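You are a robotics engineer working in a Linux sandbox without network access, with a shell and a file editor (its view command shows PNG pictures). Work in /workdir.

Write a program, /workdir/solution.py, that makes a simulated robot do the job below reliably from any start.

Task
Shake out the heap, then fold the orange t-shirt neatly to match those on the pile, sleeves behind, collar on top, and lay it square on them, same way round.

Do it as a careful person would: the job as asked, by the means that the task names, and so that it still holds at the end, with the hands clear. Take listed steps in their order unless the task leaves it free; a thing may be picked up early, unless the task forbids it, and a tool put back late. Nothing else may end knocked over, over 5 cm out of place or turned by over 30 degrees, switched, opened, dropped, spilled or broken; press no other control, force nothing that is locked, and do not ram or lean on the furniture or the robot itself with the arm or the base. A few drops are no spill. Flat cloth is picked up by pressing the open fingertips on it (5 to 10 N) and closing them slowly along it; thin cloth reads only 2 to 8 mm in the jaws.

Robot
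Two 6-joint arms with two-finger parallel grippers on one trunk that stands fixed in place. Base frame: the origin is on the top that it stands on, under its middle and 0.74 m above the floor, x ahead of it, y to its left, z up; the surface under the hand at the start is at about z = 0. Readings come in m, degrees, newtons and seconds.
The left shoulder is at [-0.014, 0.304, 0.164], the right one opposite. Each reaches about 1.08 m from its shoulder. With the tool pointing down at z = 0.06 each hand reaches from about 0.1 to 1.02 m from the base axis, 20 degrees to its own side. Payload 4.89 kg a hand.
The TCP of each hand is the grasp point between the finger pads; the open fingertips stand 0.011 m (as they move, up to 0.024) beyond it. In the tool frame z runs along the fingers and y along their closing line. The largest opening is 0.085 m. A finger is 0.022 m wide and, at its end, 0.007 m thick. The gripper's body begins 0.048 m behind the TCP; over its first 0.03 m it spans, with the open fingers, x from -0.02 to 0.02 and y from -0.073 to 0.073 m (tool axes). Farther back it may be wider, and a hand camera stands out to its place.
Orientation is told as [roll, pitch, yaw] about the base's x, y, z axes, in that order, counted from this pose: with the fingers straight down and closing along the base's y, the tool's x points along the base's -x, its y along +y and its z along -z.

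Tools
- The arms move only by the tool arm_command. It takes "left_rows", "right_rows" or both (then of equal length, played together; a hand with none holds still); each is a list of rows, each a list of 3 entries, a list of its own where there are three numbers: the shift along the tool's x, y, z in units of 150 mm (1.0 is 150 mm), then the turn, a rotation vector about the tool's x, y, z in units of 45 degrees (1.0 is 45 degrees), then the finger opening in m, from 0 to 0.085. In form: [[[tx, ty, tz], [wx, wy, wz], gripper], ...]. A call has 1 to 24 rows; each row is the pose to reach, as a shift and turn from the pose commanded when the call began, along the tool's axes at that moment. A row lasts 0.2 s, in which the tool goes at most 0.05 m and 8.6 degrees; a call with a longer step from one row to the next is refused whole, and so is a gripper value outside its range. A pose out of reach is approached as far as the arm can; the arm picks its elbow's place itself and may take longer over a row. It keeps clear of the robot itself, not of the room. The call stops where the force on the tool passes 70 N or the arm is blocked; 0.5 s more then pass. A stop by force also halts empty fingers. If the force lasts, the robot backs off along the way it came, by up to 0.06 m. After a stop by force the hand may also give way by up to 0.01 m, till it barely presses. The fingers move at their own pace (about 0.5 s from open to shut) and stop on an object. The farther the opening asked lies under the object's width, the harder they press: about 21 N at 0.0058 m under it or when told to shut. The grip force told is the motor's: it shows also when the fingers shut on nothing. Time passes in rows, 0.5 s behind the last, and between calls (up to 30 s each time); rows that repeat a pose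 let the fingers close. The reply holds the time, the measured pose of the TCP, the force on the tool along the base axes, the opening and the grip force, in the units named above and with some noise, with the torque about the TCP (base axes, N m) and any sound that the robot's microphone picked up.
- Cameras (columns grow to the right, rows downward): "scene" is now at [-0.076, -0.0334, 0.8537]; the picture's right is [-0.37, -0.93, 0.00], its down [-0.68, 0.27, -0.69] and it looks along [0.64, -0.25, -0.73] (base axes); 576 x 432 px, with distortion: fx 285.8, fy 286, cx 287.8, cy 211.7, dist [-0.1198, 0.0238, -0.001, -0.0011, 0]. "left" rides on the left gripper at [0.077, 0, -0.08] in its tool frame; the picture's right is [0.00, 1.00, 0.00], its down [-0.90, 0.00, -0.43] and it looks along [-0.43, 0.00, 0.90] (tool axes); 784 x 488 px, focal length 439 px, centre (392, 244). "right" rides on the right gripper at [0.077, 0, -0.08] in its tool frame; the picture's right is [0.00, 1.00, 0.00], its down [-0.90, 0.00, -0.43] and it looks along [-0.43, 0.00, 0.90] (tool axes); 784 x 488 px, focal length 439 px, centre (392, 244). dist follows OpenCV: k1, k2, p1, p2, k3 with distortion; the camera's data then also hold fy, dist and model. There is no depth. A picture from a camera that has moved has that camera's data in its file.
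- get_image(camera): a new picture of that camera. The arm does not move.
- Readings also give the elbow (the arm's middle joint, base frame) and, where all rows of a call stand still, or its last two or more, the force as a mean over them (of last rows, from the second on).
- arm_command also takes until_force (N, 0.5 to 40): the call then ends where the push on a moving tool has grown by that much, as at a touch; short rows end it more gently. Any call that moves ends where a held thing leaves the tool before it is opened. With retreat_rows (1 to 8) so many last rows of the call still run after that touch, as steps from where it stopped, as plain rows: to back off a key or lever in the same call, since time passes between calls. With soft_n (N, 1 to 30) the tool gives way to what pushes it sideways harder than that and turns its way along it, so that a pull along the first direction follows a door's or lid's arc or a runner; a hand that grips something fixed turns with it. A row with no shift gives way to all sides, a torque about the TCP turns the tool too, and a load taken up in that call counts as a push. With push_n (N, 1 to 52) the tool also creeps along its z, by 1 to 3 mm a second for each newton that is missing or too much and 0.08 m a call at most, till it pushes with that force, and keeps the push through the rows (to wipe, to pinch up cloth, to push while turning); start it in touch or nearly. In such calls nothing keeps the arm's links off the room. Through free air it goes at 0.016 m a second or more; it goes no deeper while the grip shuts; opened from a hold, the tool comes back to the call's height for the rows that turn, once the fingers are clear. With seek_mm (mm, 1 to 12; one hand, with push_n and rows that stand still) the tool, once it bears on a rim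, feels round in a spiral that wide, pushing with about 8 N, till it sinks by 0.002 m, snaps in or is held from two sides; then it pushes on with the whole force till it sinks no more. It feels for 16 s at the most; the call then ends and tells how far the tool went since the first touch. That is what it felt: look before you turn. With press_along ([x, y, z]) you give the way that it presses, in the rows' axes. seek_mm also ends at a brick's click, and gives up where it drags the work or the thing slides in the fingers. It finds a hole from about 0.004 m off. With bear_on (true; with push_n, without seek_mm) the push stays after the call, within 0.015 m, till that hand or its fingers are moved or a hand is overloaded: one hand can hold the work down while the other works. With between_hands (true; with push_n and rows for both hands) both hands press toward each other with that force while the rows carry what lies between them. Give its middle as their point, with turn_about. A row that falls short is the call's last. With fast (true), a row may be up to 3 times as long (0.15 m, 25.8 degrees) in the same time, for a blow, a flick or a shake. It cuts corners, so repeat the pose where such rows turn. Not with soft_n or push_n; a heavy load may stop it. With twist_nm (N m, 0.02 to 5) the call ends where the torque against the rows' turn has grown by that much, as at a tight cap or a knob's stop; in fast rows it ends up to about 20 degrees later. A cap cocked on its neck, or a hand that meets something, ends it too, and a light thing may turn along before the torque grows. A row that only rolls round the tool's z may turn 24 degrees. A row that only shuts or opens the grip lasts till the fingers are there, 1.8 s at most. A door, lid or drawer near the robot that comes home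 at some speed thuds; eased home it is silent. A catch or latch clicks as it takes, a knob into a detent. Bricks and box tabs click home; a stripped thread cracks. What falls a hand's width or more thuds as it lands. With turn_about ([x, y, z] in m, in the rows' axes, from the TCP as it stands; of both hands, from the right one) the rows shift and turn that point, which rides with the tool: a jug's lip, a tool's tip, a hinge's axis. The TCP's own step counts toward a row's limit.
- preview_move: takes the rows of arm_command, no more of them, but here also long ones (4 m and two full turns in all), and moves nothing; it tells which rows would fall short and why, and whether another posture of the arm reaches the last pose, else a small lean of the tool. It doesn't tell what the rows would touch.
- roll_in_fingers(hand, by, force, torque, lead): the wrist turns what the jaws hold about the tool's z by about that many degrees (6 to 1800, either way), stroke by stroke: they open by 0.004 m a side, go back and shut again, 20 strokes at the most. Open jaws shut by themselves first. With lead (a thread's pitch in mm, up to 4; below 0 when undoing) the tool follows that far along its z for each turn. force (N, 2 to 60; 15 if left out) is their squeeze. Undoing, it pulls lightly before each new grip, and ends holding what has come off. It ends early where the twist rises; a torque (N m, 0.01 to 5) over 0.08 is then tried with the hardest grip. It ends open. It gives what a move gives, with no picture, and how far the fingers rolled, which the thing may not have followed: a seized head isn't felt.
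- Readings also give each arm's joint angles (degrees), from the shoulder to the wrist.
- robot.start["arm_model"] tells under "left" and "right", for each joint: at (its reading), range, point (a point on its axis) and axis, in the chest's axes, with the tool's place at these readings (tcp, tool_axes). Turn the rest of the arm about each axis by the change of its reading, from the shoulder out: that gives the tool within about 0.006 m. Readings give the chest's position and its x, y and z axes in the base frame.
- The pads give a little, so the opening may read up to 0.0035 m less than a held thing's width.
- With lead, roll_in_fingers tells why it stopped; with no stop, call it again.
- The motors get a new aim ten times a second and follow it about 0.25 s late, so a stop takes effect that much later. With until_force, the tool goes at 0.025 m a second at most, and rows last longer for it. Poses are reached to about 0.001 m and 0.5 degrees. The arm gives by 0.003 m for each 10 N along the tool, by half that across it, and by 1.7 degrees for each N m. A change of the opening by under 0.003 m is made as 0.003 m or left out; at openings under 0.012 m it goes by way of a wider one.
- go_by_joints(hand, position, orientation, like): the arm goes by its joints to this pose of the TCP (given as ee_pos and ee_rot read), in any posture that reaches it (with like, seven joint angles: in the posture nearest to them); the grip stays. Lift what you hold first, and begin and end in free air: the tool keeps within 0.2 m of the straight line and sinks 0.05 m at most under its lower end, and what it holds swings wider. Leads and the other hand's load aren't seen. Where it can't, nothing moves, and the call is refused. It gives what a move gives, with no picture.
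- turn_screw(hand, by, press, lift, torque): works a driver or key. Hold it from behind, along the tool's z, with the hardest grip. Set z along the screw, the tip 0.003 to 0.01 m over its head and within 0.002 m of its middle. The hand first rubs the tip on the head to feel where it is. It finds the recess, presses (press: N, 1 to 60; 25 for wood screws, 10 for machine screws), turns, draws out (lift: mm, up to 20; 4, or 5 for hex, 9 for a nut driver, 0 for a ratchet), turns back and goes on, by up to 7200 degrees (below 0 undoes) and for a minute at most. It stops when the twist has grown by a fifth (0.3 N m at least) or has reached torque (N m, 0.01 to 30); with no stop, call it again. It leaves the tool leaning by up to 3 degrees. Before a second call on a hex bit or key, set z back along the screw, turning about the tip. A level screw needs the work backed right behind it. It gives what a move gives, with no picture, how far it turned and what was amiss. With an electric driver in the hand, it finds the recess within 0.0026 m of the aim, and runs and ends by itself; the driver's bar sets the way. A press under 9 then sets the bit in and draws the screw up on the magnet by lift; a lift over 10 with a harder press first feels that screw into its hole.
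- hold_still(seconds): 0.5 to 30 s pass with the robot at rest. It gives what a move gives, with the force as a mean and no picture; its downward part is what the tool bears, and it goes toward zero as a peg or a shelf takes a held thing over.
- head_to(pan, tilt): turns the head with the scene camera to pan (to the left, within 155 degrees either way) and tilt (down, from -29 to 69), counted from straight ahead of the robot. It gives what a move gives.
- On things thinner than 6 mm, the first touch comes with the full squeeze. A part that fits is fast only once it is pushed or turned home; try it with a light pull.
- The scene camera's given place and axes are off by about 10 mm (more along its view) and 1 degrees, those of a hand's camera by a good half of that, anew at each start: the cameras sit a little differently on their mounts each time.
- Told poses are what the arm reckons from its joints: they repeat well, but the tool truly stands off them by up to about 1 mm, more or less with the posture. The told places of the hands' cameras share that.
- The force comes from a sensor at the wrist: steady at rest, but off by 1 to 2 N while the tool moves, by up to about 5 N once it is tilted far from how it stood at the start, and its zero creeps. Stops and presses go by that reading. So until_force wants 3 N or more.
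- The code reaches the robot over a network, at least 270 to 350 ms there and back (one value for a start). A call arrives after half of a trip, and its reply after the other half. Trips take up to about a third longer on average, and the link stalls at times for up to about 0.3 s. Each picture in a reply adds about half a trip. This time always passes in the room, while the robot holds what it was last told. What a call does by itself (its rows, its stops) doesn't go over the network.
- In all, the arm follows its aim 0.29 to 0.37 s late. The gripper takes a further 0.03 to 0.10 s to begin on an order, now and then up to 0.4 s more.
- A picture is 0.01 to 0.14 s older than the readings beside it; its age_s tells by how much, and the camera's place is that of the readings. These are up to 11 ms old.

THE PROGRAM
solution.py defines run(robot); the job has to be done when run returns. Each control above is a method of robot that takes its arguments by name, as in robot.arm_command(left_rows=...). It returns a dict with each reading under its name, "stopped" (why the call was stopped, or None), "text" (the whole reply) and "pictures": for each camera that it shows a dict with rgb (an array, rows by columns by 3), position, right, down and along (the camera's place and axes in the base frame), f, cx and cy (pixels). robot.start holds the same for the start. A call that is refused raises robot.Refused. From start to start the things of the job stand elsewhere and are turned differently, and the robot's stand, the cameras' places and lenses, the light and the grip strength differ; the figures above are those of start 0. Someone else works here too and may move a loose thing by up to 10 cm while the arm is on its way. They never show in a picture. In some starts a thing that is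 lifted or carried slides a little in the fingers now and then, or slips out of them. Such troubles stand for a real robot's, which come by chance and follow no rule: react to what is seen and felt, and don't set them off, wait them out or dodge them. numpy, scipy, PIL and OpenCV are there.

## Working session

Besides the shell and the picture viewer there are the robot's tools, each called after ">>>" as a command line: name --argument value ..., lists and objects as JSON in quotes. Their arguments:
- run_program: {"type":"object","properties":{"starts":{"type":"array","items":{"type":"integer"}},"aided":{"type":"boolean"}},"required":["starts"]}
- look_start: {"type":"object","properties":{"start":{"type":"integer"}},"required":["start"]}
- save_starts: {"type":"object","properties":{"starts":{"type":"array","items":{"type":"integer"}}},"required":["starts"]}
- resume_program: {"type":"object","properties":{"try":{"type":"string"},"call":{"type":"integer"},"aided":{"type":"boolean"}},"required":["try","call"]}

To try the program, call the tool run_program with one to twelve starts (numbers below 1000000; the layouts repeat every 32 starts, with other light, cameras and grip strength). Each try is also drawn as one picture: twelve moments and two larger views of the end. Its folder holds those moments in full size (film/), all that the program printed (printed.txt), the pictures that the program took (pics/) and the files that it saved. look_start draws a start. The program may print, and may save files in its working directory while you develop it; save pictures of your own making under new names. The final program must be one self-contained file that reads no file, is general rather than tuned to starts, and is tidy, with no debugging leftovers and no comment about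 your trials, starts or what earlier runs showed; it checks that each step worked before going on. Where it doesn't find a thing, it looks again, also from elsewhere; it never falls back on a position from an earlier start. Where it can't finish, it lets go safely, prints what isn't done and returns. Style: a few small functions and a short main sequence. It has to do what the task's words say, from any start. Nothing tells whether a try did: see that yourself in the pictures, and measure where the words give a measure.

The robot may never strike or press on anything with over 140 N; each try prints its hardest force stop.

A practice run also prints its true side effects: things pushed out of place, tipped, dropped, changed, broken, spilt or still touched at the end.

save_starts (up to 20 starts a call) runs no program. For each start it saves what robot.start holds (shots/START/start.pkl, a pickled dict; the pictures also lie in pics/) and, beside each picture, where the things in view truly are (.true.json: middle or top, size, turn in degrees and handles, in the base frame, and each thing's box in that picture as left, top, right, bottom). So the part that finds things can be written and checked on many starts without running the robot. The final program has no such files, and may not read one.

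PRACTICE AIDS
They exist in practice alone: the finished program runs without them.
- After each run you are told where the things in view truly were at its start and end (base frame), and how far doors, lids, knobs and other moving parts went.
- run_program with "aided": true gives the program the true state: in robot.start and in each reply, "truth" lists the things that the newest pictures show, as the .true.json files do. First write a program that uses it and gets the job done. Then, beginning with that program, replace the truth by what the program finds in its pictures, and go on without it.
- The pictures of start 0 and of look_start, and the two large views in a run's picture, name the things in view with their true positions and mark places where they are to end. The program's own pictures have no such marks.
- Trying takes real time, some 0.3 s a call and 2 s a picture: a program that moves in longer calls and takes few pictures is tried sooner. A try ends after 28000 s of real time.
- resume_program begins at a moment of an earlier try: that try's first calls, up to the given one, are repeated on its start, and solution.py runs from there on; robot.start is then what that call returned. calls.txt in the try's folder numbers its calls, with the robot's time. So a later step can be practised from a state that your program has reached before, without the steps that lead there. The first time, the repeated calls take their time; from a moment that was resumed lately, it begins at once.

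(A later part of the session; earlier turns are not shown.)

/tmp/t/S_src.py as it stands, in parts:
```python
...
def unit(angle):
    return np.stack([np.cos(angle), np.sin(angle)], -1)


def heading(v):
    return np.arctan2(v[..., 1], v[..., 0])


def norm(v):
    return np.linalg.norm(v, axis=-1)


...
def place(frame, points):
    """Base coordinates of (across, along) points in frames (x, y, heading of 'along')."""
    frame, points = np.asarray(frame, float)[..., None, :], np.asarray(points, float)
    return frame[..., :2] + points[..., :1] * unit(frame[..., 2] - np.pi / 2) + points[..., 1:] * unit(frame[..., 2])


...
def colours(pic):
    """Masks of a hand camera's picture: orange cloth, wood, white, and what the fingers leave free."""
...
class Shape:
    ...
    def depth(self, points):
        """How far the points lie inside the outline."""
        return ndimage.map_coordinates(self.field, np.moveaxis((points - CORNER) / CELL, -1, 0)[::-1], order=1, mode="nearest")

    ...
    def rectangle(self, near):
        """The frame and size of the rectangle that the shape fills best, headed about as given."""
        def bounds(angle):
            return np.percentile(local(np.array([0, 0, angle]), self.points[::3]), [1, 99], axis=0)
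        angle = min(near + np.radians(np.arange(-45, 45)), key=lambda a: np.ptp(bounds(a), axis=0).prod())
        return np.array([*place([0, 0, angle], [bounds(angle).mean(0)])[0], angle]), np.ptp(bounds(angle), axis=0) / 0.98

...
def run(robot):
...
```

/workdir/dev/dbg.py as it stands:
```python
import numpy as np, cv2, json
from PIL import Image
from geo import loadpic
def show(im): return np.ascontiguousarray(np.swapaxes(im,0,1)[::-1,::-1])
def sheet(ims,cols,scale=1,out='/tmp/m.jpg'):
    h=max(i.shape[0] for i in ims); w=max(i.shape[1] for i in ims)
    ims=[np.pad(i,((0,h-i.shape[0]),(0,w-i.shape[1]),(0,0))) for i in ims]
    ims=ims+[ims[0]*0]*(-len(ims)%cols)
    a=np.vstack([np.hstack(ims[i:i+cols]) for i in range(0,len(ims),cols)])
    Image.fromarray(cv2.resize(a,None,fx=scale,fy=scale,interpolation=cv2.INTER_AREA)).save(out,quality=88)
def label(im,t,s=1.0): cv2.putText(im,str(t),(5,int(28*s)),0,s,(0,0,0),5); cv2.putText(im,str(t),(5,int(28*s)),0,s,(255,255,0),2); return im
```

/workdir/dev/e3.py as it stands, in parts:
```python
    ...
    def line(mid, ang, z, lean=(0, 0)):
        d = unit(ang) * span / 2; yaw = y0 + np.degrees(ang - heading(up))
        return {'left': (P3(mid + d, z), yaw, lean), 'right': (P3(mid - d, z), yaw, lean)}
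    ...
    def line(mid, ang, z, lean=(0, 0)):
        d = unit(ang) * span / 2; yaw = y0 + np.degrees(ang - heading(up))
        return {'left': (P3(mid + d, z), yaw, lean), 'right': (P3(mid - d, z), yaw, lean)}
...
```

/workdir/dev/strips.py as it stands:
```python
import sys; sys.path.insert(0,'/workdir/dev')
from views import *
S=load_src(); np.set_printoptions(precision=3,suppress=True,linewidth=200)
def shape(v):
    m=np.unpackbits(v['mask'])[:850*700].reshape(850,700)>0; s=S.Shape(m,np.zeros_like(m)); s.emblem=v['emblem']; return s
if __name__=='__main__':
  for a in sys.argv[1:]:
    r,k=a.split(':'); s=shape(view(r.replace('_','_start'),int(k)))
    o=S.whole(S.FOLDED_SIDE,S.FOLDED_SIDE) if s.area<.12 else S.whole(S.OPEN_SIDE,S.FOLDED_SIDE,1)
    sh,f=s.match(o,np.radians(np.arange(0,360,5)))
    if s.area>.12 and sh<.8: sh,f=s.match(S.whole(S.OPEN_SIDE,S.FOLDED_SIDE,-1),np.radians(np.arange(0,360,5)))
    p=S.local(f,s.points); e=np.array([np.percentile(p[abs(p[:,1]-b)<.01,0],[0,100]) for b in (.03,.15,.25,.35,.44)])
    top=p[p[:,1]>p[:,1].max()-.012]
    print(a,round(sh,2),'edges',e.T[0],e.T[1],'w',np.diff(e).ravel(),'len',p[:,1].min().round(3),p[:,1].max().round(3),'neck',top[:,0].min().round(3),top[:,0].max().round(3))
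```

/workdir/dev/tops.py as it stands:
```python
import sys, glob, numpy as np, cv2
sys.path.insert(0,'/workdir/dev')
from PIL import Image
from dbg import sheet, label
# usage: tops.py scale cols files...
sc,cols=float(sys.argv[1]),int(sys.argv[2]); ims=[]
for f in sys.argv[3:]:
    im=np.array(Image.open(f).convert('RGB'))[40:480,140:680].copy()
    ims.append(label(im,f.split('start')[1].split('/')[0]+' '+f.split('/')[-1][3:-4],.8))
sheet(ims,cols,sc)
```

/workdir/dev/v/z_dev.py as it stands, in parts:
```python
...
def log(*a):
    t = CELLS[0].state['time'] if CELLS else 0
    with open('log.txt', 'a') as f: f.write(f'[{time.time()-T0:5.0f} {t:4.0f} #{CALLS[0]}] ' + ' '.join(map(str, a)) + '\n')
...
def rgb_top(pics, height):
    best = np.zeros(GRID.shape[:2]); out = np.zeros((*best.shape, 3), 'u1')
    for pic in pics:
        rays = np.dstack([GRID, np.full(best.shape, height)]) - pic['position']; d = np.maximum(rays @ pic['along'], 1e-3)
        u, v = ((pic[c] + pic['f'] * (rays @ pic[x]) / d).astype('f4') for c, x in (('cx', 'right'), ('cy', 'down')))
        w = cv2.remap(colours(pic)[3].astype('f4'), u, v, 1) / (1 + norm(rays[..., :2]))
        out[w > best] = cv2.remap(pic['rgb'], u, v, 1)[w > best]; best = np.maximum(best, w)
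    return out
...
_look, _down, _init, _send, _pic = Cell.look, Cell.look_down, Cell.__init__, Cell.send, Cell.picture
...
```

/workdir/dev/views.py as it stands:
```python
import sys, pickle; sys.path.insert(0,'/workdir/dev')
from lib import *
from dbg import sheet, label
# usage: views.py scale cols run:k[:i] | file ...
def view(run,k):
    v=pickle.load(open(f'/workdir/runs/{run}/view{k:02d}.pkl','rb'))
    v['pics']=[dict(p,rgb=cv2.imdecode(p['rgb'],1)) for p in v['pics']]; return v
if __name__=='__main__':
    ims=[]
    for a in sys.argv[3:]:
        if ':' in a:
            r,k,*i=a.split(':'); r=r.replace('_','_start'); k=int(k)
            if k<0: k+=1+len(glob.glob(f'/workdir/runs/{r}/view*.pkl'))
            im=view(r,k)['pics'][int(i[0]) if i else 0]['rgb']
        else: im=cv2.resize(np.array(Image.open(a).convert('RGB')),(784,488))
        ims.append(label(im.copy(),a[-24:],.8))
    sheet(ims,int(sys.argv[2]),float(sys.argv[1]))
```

View /tmp/m.jpg

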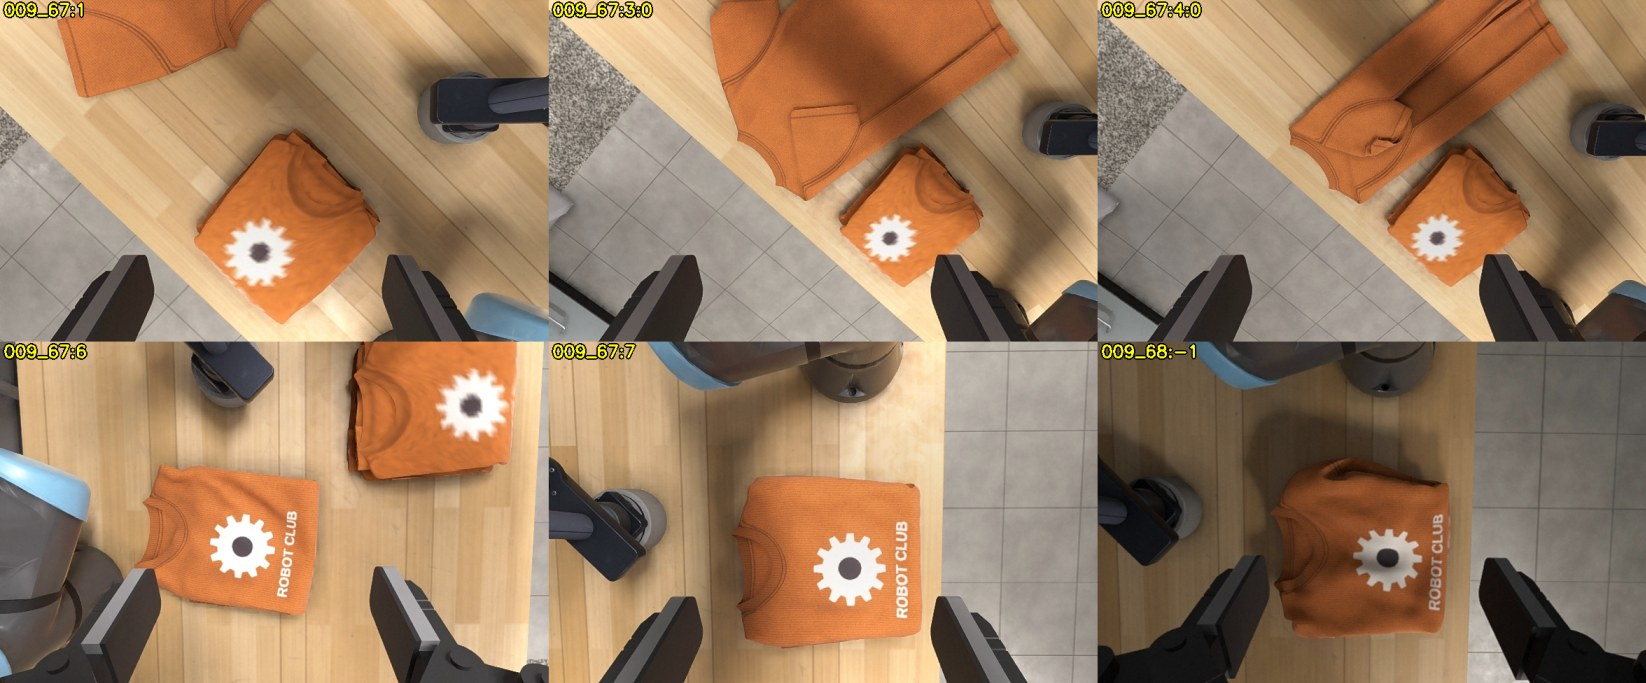

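```bash
cd /workdir; for s in 70 76 83 85; do echo == $s; grep -E ">>|picture|!!" runs/009_start$s/log.txt | awk '{printf "%s %s %s | ", $(NF-2),$(NF-1),$NF}' | sed 's/#[0-9]*\]//g'; echo; done; python3 dev/tops.py 0.55 6 runs/009_start70/top0[2-7]* runs/009_start76/top0[2-7]* runs/009_start83/top0[2-7]* runs/009_start85/top0[2-7]*
```

```text
== 70
picture 1 down | picture 2 look |  >> dangle | picture 3 look |  >> dangle | picture 4 look |  >> spread_by_ends | picture 5 look |  >> spread_by_side | picture 6 look |  >> spread_by_lobe | picture 7 look | 
== 76
picture 1 down | picture 2 look |  >> dangle | picture 3 look |  >> dangle | picture 4 look |  >> spread_by_ends | picture 5 look |  >> spread_by_lobe | picture 6 look |  >> dangle | picture 7 look | 
== 83
picture 1 down | picture 2 look |  >> dangle | picture 3 look |  >> dangle | picture 4 look |  >> spread_by_ends | picture 5 look |  >> spread_by_side | picture 6 look |  >> turn_over |  >> fold_side | picture 7 look | 
== 85
picture 1 down | picture 2 look |  >> dangle | picture 3 look |  >> dangle | picture 4 look |  >> spread_by_ends | picture 5 look |  >> spread_by_side | picture 6 look |  >> spread_by_lobe | picture 7 look | 
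```

View /tmp/m.jpg

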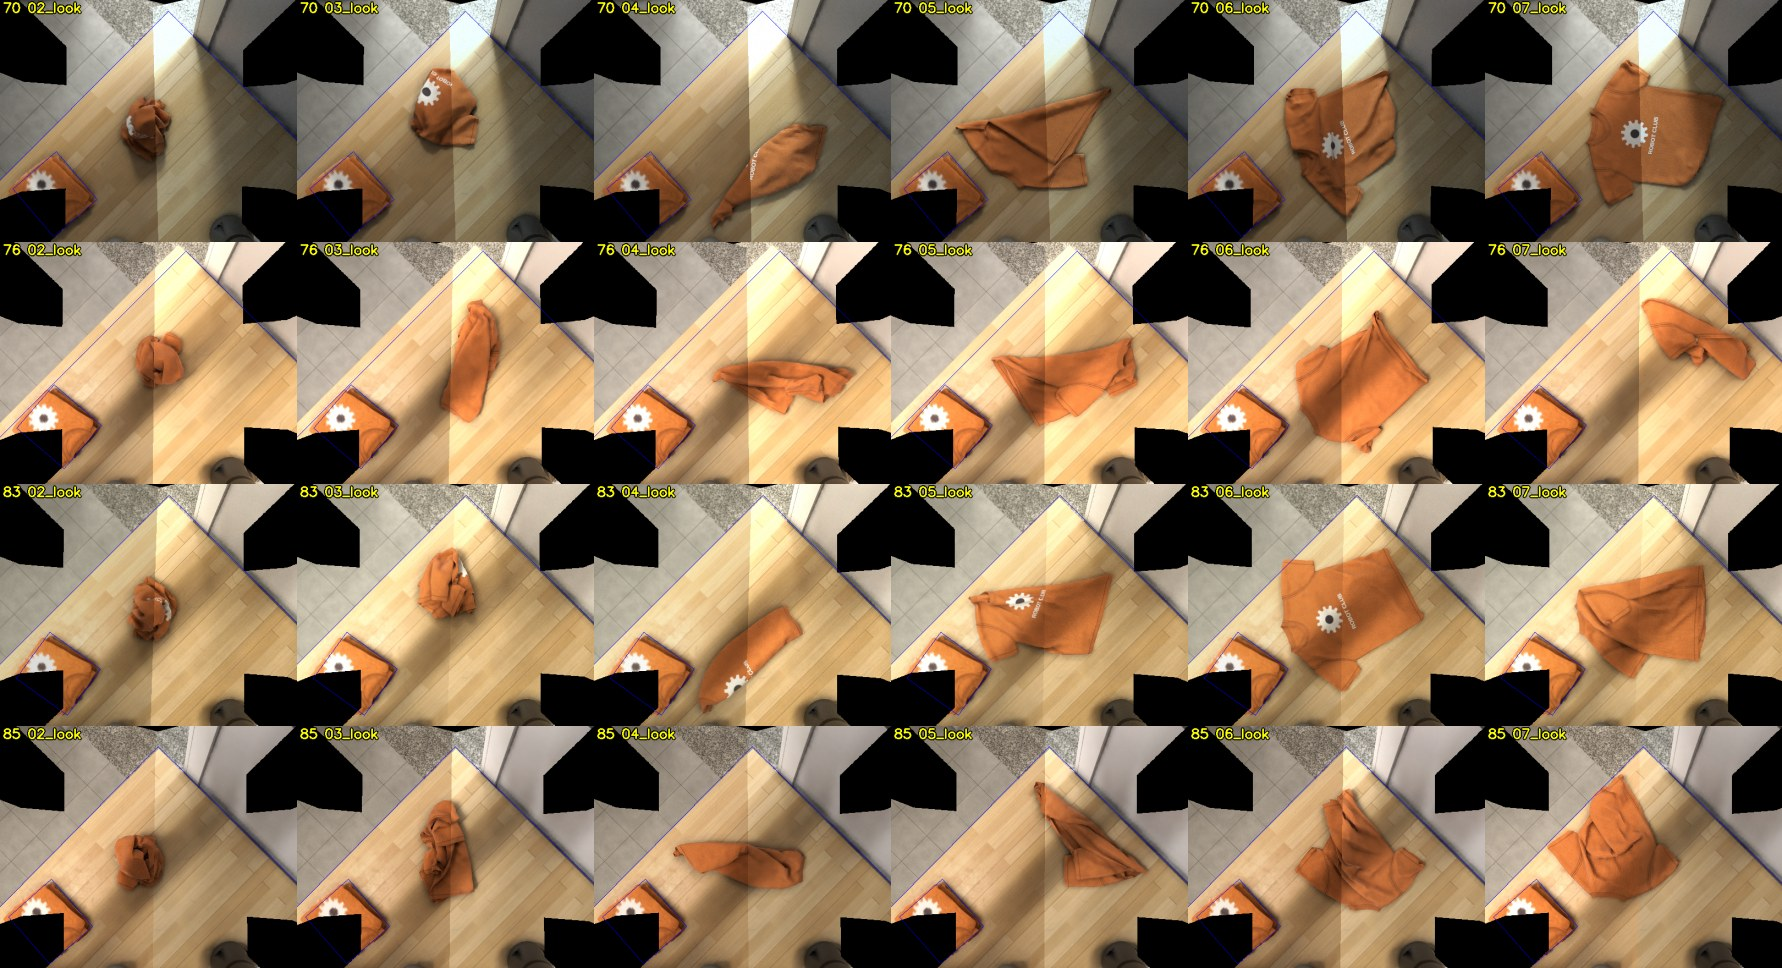

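```bash
cd /workdir; python3 - <<'E'
import re,glob
rows=[]
for f in sorted(glob.glob('runs/00[5679]_*/log.txt')):
    step=None
    for l in open(f):
        if '>>' in l: step=l.split('>>')[1].strip()
        m=re.findall(r"([lr])\[([^\]]*)\]\[([^\]]*)\] F\[([^\]]*)\] w([\d.]+)",l)
        if ' pinch ' in l and m: last=[(step,f[5:17],h,float(p.split()[2]),[float(x) for x in a.split()],float(w)) for h,p,a,F,w in m if float(w)<.03]
        if ' release ' in l and m and step:
            try:
                for x in last:
                    w2=[float(w) for h,p,a,F,w in m if h==x[2]][0]; rows.append((*x,w2))
                last=[]
            except NameError: pass
import numpy as np
for st in sorted(set(r[0] for r in rows)):
    print(st)
    print('  ',' '.join(f"{r[1][2]}_{r[1].split('start')[1].strip('/l')}:{np.hypot(*r[4][1:]):.0f}°{r[5]*1e3:.1f}>{r[6]*1e3:.1f}" for r in rows if r[0]==st))
E
ls runs/004_start0; tail -5 runs/004_start0/log.txt 2>/dev/null| cut -c1-200; tail -3 runs/004_start0/calls.txt | cut -c1-200
```

```text
dangle
   7_44:0°4.9>6.5 7_48:12°4.0>4.5 7_51:0°6.4>6.1 7_51:0°4.5>4.3 7_53:0°3.2>4.4 9_70:1°3.6>3.6 9_75:0°4.8>4.3 9_75:0°1.9>1.9 9_76:2°3.9>3.9 9_76:0°2.0>2.3 9_80:9°5.1>5.1 9_80:2°3.2>3.2 9_80:0°5.9>5.1 9_80:2°3.2>3.2 9_83:0°4.9>4.9 9_85:0°4.7>4.3
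fold_across
   7_41:12°4.0>3.7 7_41:11°2.8>2.8 9_66:18°1.9>1.9 9_66:23°1.9>1.6 9_67:12°4.4>4.4 9_67:12°2.7>2.7 9_68:12°4.3>4.0 9_68:12°2.0>2.0
fold_side
   7_41:0°2.8>2.8 7_41:19°1.9>1.9 9_66:0°2.9>2.9 9_66:18°1.9>1.9 9_67:0°2.7>2.7 9_67:21°3.1>2.7 9_68:0°3.2>2.9 9_68:0°2.0>2.0 9_74:0°2.1>2.1 9_74:21°2.1>2.1
lay_on_pile
   7_41:12°5.9>5.3 7_41:12°7.1>6.5 9_67:12°6.5>5.4 9_67:11°7.5>6.8 9_68:13°5.6>4.3 9_68:1°7.2>6.8
spread_by_ends
   9_70:0°4.4>4.0 9_70:1°2.9>2.9 9_75:0°4.0>4.0 9_75:18°3.6>3.2 9_76:0°4.3>4.3 9_76:1°2.0>1.6 9_83:0°4.1>4.1 9_83:0°2.3>2.3 9_85:1°6.6>5.9 9_85:1°3.5>3.5
spread_by_lobe
   9_70:0°3.6>3.6 9_70:13°3.2>3.2 9_76:0°3.9>3.5 9_76:0°3.5>3.5 9_85:0°3.1>3.1 9_85:20°3.1>3.5
spread_by_side
   9_70:18°3.6>3.2 9_70:8°4.0>3.6 9_75:1°3.6>2.9 9_75:9°4.3>4.3 9_83:0°2.9>2.9 9_83:17°2.9>2.9 9_85:3°5.1>5.1 9_85:0°3.5>3.5
turn_over
   7_41:0°3.1>2.8 7_41:23°4.3>4.0 9_66:0°4.5>4.0 9_66:24°3.5>3.2 9_67:0°4.4>3.1 9_67:27°4.1>3.1 9_68:38°1.6>1.3 9_68:14°2.9>2.9 9_74:0°4.0>3.2 9_74:25°3.6>3.2 9_75:0°3.6>3.2 9_75:22°3.6>1.9 9_83:0°3.2>3.2 9_83:4°2.3>2.3
calls.txt
film
film.png
pics
printed.txt
solution.py
12 26.5 s arm_command
13 26.8 s get_image
14 27.3 s get_image
```

```bash
cd /workdir; cat runs/009_start67/printed.txt | cut -c1-1500 | head -30; ls runs/009_start67/film; ls shots | head -3; cat shots/0/pics/*scene.true.json | head -c 2500
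```

```text
00_0s.png
01_15s.png
02_23s.png
03_50s.png
04_63s.png
05_84s.png
06_89s.png
07_102s.png
08_122s.png
09_141s.png
10_151s.png
11_168s.png
0
1
10
{"time_s": 0.0, "things": [{"name": "orange t-shirt", "centre": [0.45, -0.391, 0.002], "corners": [[0.762, -0.449, 0.003], [0.557, -0.109, 0.003], [0.165, -0.494, 0.003], [0.502, -0.705, 0.002]], "top_z": 0.008, "own_corners": [[0.502, -0.705, 0.002], [0.762, -0.449, 0.003], [0.557, -0.109, 0.003], [0.165, -0.494, 0.003]], "lies_open": 1.0, "neck": [0.293, -0.232, 0.002], "box": [246, 190, 358, 312]}, {"name": "folded orange t-shirt", "centre": [0.253, 0.147, 0.031], "size": [0.215, 0.244, 0.021], "yaw": 135.0, "tilt": 0, "foot_top_z": [0.021, 0.041], "box": [134, 308, 240, 406]}, {"name": "folded orange t-shirt", "centre": [0.249, 0.139, 0.01], "size": [0.215, 0.244, 0.021], "yaw": 132.0, "tilt": 0, "foot_top_z": [-0.002, 0.022], "box": [184, 311, 245, 407]}]}
```

```bash
cd /workdir; for s in 75 80; do echo == $s; grep -E ">>|picture|!!" runs/009_start$s/log.txt | awk '{printf "%s %s %s | ", $(NF-2),$(NF-1),$NF}' | sed 's/#[0-9]*\]//g'; echo; done; python3 dev/tops.py 0.8 4 runs/009_start75/top0[3-8]* runs/009_start70/top0[56]* runs/009_start83/top0[67]* runs/009_start68/top03* runs/009_start74/top03*
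```

```text
== 75
picture 1 down | picture 2 look |  >> turn_over |  >> fold_side | picture 3 look | come down flat | picture 4 look |  >> dangle | picture 5 look |  >> dangle | picture 6 look |  >> spread_by_ends | picture 7 look |  >> spread_by_side | picture 8 look | 
== 80
picture 1 down | picture 2 look |  >> dangle | picture 3 look |  >> dangle | picture 4 look |  >> spread_by_ends | has been moved | has been moved | picture 5 look |  >> spread_by_lobe |  >> dangle | picture 6 look |  >> dangle | picture 7 look |  >> dangle | picture 8 look | 
```

View /tmp/m.jpg

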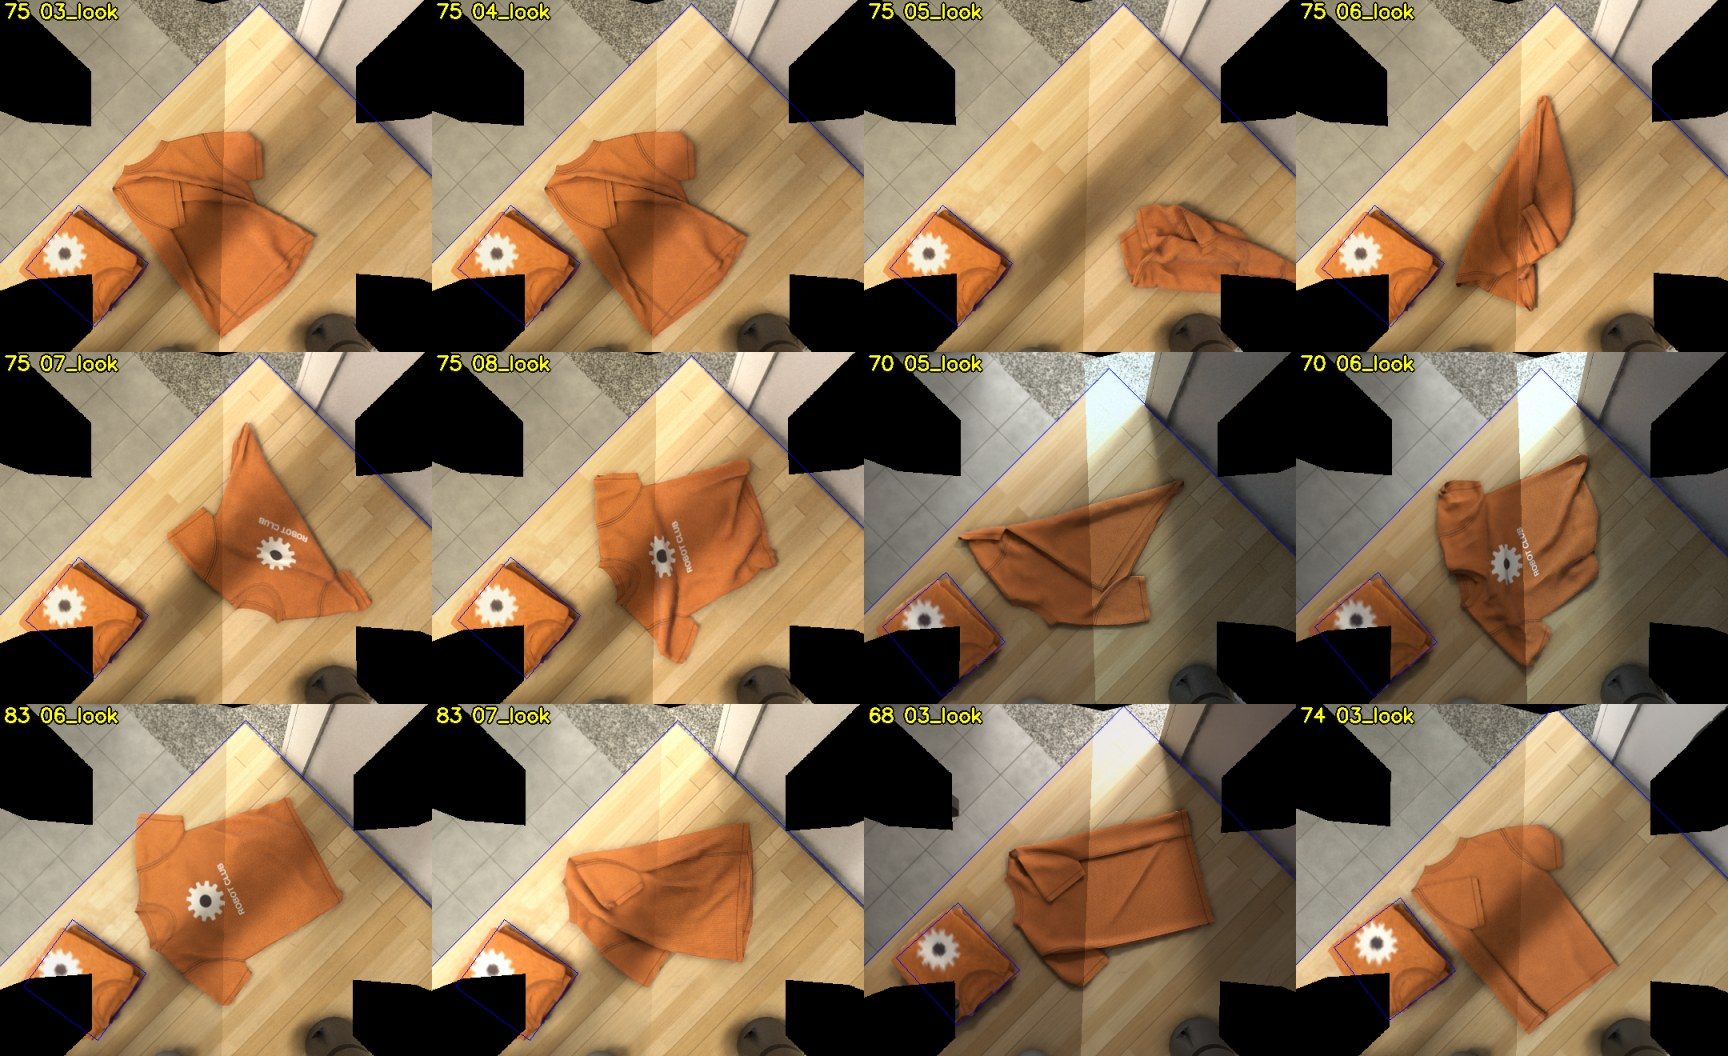

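```bash
cd /workdir; ls runs/009_start66/top* runs/009_start68/top* runs/007_start41/top* runs/009_start74/top* | tr '\n' ' '; python3 - <<'E'
import sys; sys.path.insert(0,'/workdir/dev')
from strips import *
from dbg import sheet,label
ims=[]
def crop(run,k,half=.3):
    v=view(run,k); s=shape(v); f,sz=s.rectangle(0.7)
    if sz[0]>sz[1]: f[2]+=np.pi/2
    g=np.stack(np.meshgrid(np.arange(-.16,.16,.0007),np.arange(half,-half,-.0007)),-1); P=S.place(f,g.reshape(-1,2)).reshape(g.shape)
    best=np.zeros(g.shape[:2]); out=np.zeros((*best.shape,3),'u1')
    for pic in v['pics']:
        rays=np.dstack([P,np.full(best.shape,v['height'])])-pic['position']; d=rays@pic['along']
        u,w=((pic[c]+pic['f']*(rays@pic[x])/d).astype('f4') for c,x in (('cx','right'),('cy','down')))
        q=cv2.remap(S.colours(pic)[3].astype('f4'),u,w,1)/(1+S.norm(rays[...,:2])); out[q>best]=cv2.remap(pic['rgb'],u,w,1)[q>best]; best=np.maximum(best,q)
    return label(out,f'{run[-2:]}:{k}',.8)
for r,k in (('009_start66',4),('009_start67',4),('009_start68',4),('007_start41',4)):
    try: ims.append(crop(r,k))
    except Exception as e: print(r,e)
sheet(ims,4,1)
E
```

```text
runs/007_start41/top01_down.png runs/007_start41/top02_look.png runs/007_start41/top03_look.png runs/007_start41/top04_look.png runs/007_start41/top05_down.png runs/007_start41/top06_down.png runs/007_start41/top07_down.png runs/009_start66/top01_down.png runs/009_start66/top02_look.png runs/009_start66/top03_look.png runs/009_start66/top04_look.png runs/009_start68/top01_down.png runs/009_start68/top02_look.png runs/009_start68/top03_look.png runs/009_start68/top04_look.png runs/009_start68/top05_down.png runs/009_start68/top06_down.png runs/009_start68/top07_down.png runs/009_start74/top01_down.png runs/009_start74/top02_look.png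 runs/009_start74/top03_look.png runs/009_start74/top04_look.png runs/009_start74/top05_look.png runs/009_start74/top06_look.png runs/009_start74/top07_look.png 
```

View /tmp/m.jpg

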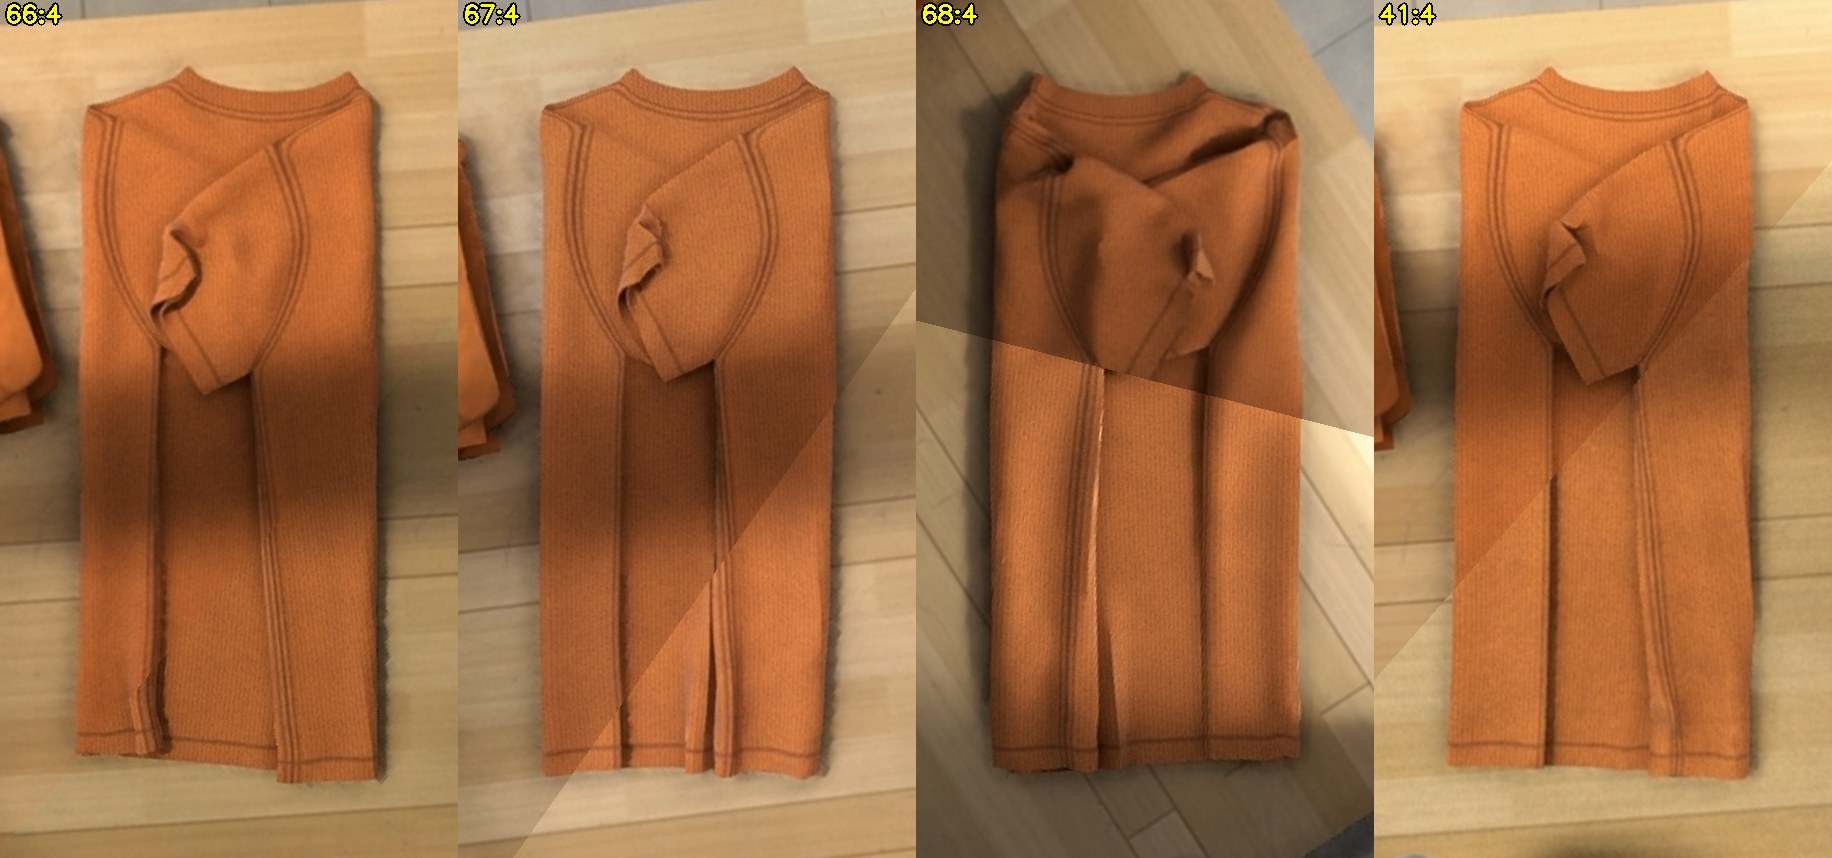

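```bash
cd /workdir; cat > /tmp/n1.py <<'E'
import sys; sys.path.insert(0,'/workdir/dev')
from strips import *
from dbg import sheet,label
from scipy import ndimage
norm=S.norm
def sides(s):
    tips=s.hull
    disc=np.array([r*S.unit(np.arange(24)*np.pi/12) for r in (.03,.05)]).reshape(-1,2)
    blunt=np.maximum((s.depth(tips[:,None]+disc)>0).mean(1)-.27,0)
    t=np.linspace(0,1,13)[:,None]
    chords=tips[:,None,None]*(1-t)+tips[None,:,None]*t
    notch=np.interp(t[:,0],[0,.3,1],[0,.05,0])
    L=norm(tips[:,None]-tips)
    mis=abs(-s.depth(chords)-notch).mean(-1)/.01+abs(L-.385)/.05+(blunt[:,None]+blunt)/.15
    i,j=np.unravel_index(mis.argmin(),mis.shape); return mis[i,j],tips[i],tips[j]
ims=[]
for f in sorted(glob.glob('runs/009_start*/view*.pkl')+glob.glob('runs/007_start*/view*.pkl')):
    run=f.split('/')[1]; k=int(f[-6:-4]); top=glob.glob(f'runs/{run}/top{k:02d}_look.png')
    if not top: continue
    try: v=view(run,k)
    except Exception as e: continue
    if v['mask'] is None: continue
    s=shape(v)
    if not .05<s.area<.18 or int(run[-2:]) in (41,66,67,74): continue
    m,c,h=sides(s); im=rgb_top(S,v['pics'],v['height'])
    cv2.line(im,px(S,c),px(S,h),(0,255,0),2); cv2.circle(im,px(S,c),8,(0,0,255),-1)
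    p=px(S,s.centre); im=cv2.getRectSubPix(im,(380,380),(float(p[0]),float(p[1])))
    ims.append((m,label(np.ascontiguousarray(np.swapaxes(im,0,1)[::-1,::-1]),f'{run[-2:]}:{k} {m:.1f} A{s.area:.3f}',.9)))
print(len(ims)); sheet([i for m,i in sorted(ims,key=lambda x:x[0])],8,.58)
E
python3 /tmp/n1.py
```

```text
36
```

View /tmp/m.jpg

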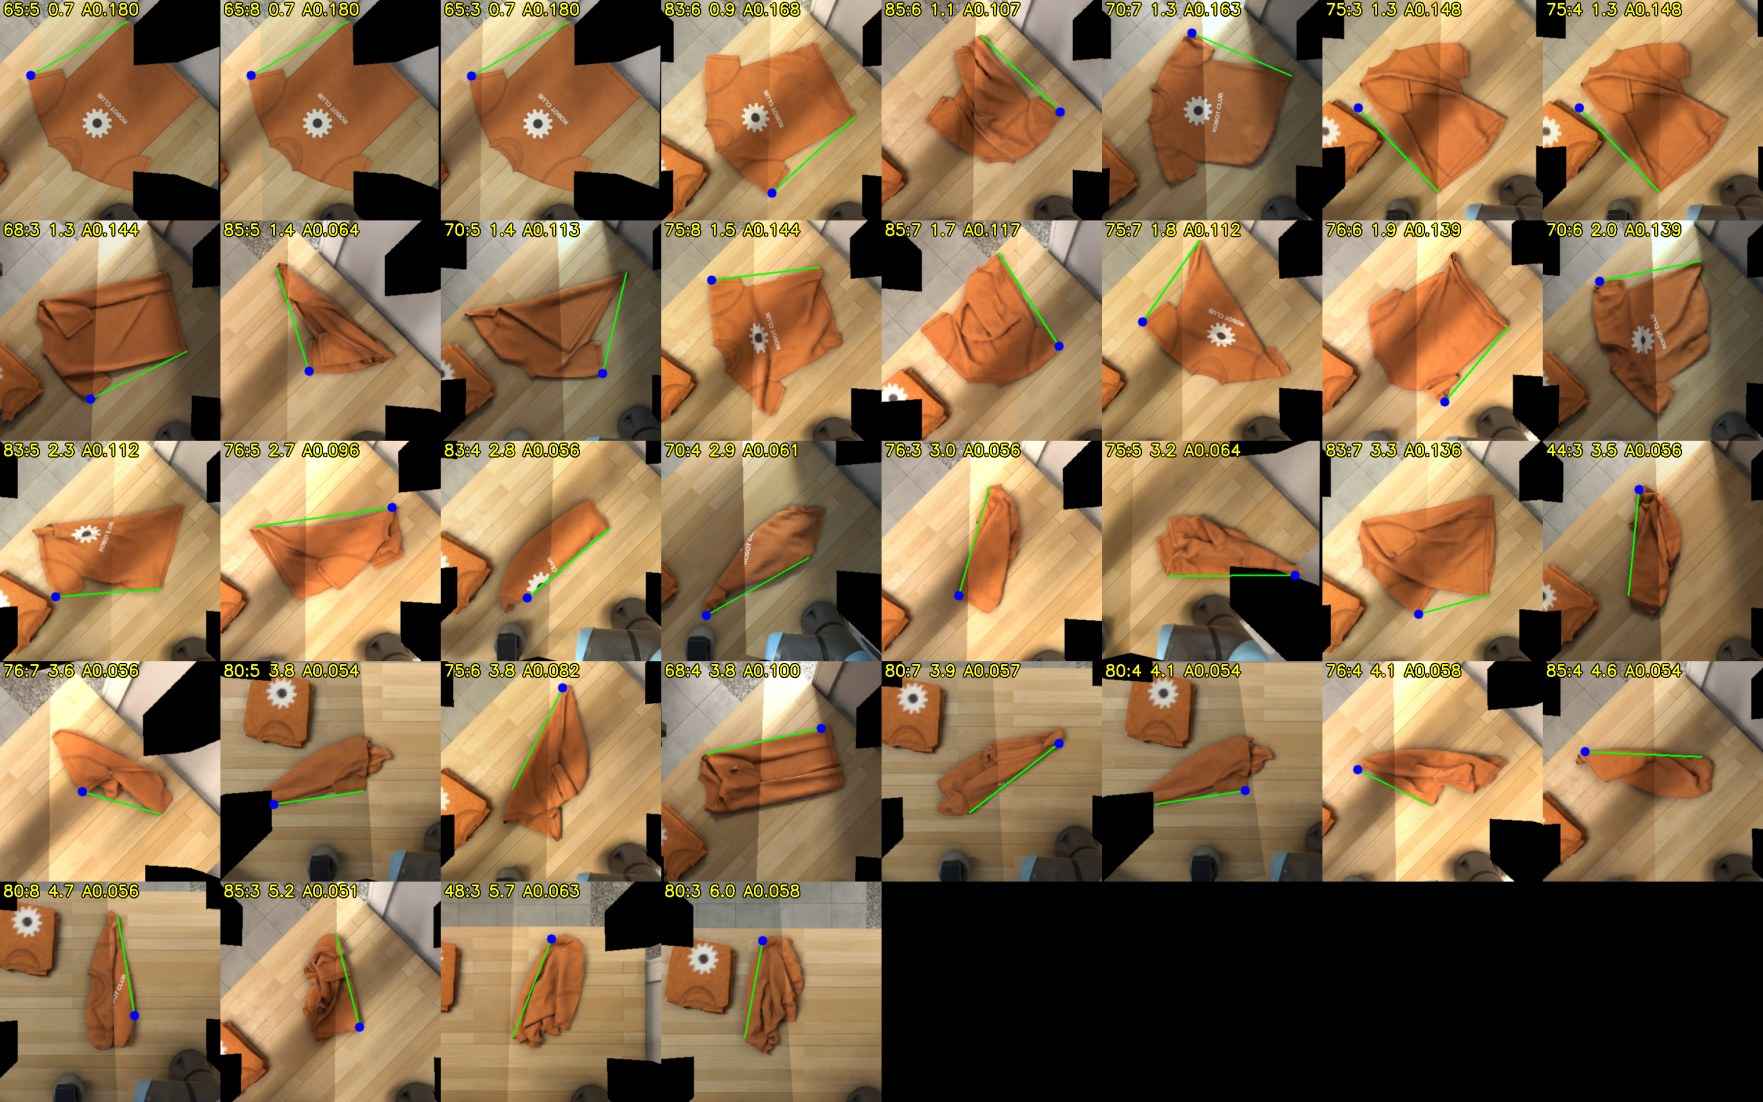

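```bash
cd /workdir; cat > dev/crop.py <<'E'
import sys; sys.path.insert(0,'/workdir/dev')
from strips import *
from dbg import sheet,label
# usage: crop.py scale cols run:k[:height] ...   rectified crops, 5 cm ticks
def crop(run,k,h=None,wide=.17,half=.17,res=.0008):
    if k<0: k+=1+len(glob.glob(f'/workdir/runs/{run}/view*.pkl'))
    v=view(run,k); s=shape(v); on=v['pile'] is not None and S.norm(s.centre-v['pile'][:2])<.08
    f,sz=s.rectangle(v['pile'][2] if on else S.heading(s.emblem-s.centre) if s.emblem is not None else .7)
    if on: f=v['pile']
    elif sz[0]>sz[1]*1.3: f[2]+=np.pi/2
    if s.area>.085: half=wide=.3
    g=np.stack(np.meshgrid(np.arange(-wide,wide,res*wide/.17),np.arange(half,-half,-res*wide/.17)),-1); P=S.place(f,g.reshape(-1,2)).reshape(g.shape)
    best=np.zeros(g.shape[:2]); out=np.zeros((*best.shape,3),'u1')
    for pic in v['pics']:
        rays=np.dstack([P,np.full(best.shape,h or v['height'])])-pic['position']; d=rays@pic['along']
        u,w=((pic[c]+pic['f']*(rays@pic[x])/d).astype('f4') for c,x in (('cx','right'),('cy','down')))
        q=cv2.remap(S.colours(dict(pic,blind=[]))[3].astype('f4'),u,w,1)/(1+S.norm(rays[...,:2])); out[q>best]=cv2.remap(pic['rgb'],u,w,1)[q>best]; best=np.maximum(best,q)
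    to=lambda p: np.round((np.array(p)*[1,-1]+[wide,half])/(res*wide/.17)).astype('i4')
    for x in np.arange(-.3,.31,.05):
        for y in np.arange(-.3,.31,.05): cv2.circle(out,to([x,y]),1,(0,0,0),-1)
    if s.area<.085: cv2.rectangle(out,to([-.1075,-.122]),to([.1075,.122]),(0,0,255),1)
    return label(out,f"{run.split('start')[1]}:{k} {sz[0]:.3f}x{sz[1]:.3f}",.7)
if __name__=='__main__':
    ims=[]
    for a in sys.argv[3:]:
        r,k,*h=a.split(':')
        try: ims.append(crop(r.replace('_','_start'),int(k),*map(float,h)))
        except Exception as e: print(a,repr(e))
    sheet(ims,int(sys.argv[2]),float(sys.argv[1]))
E
python3 dev/crop.py 1 4 009_67:2 009_67:5:.041 009_67:6:.015 009_67:7:.058
```

```text
(no output)
```

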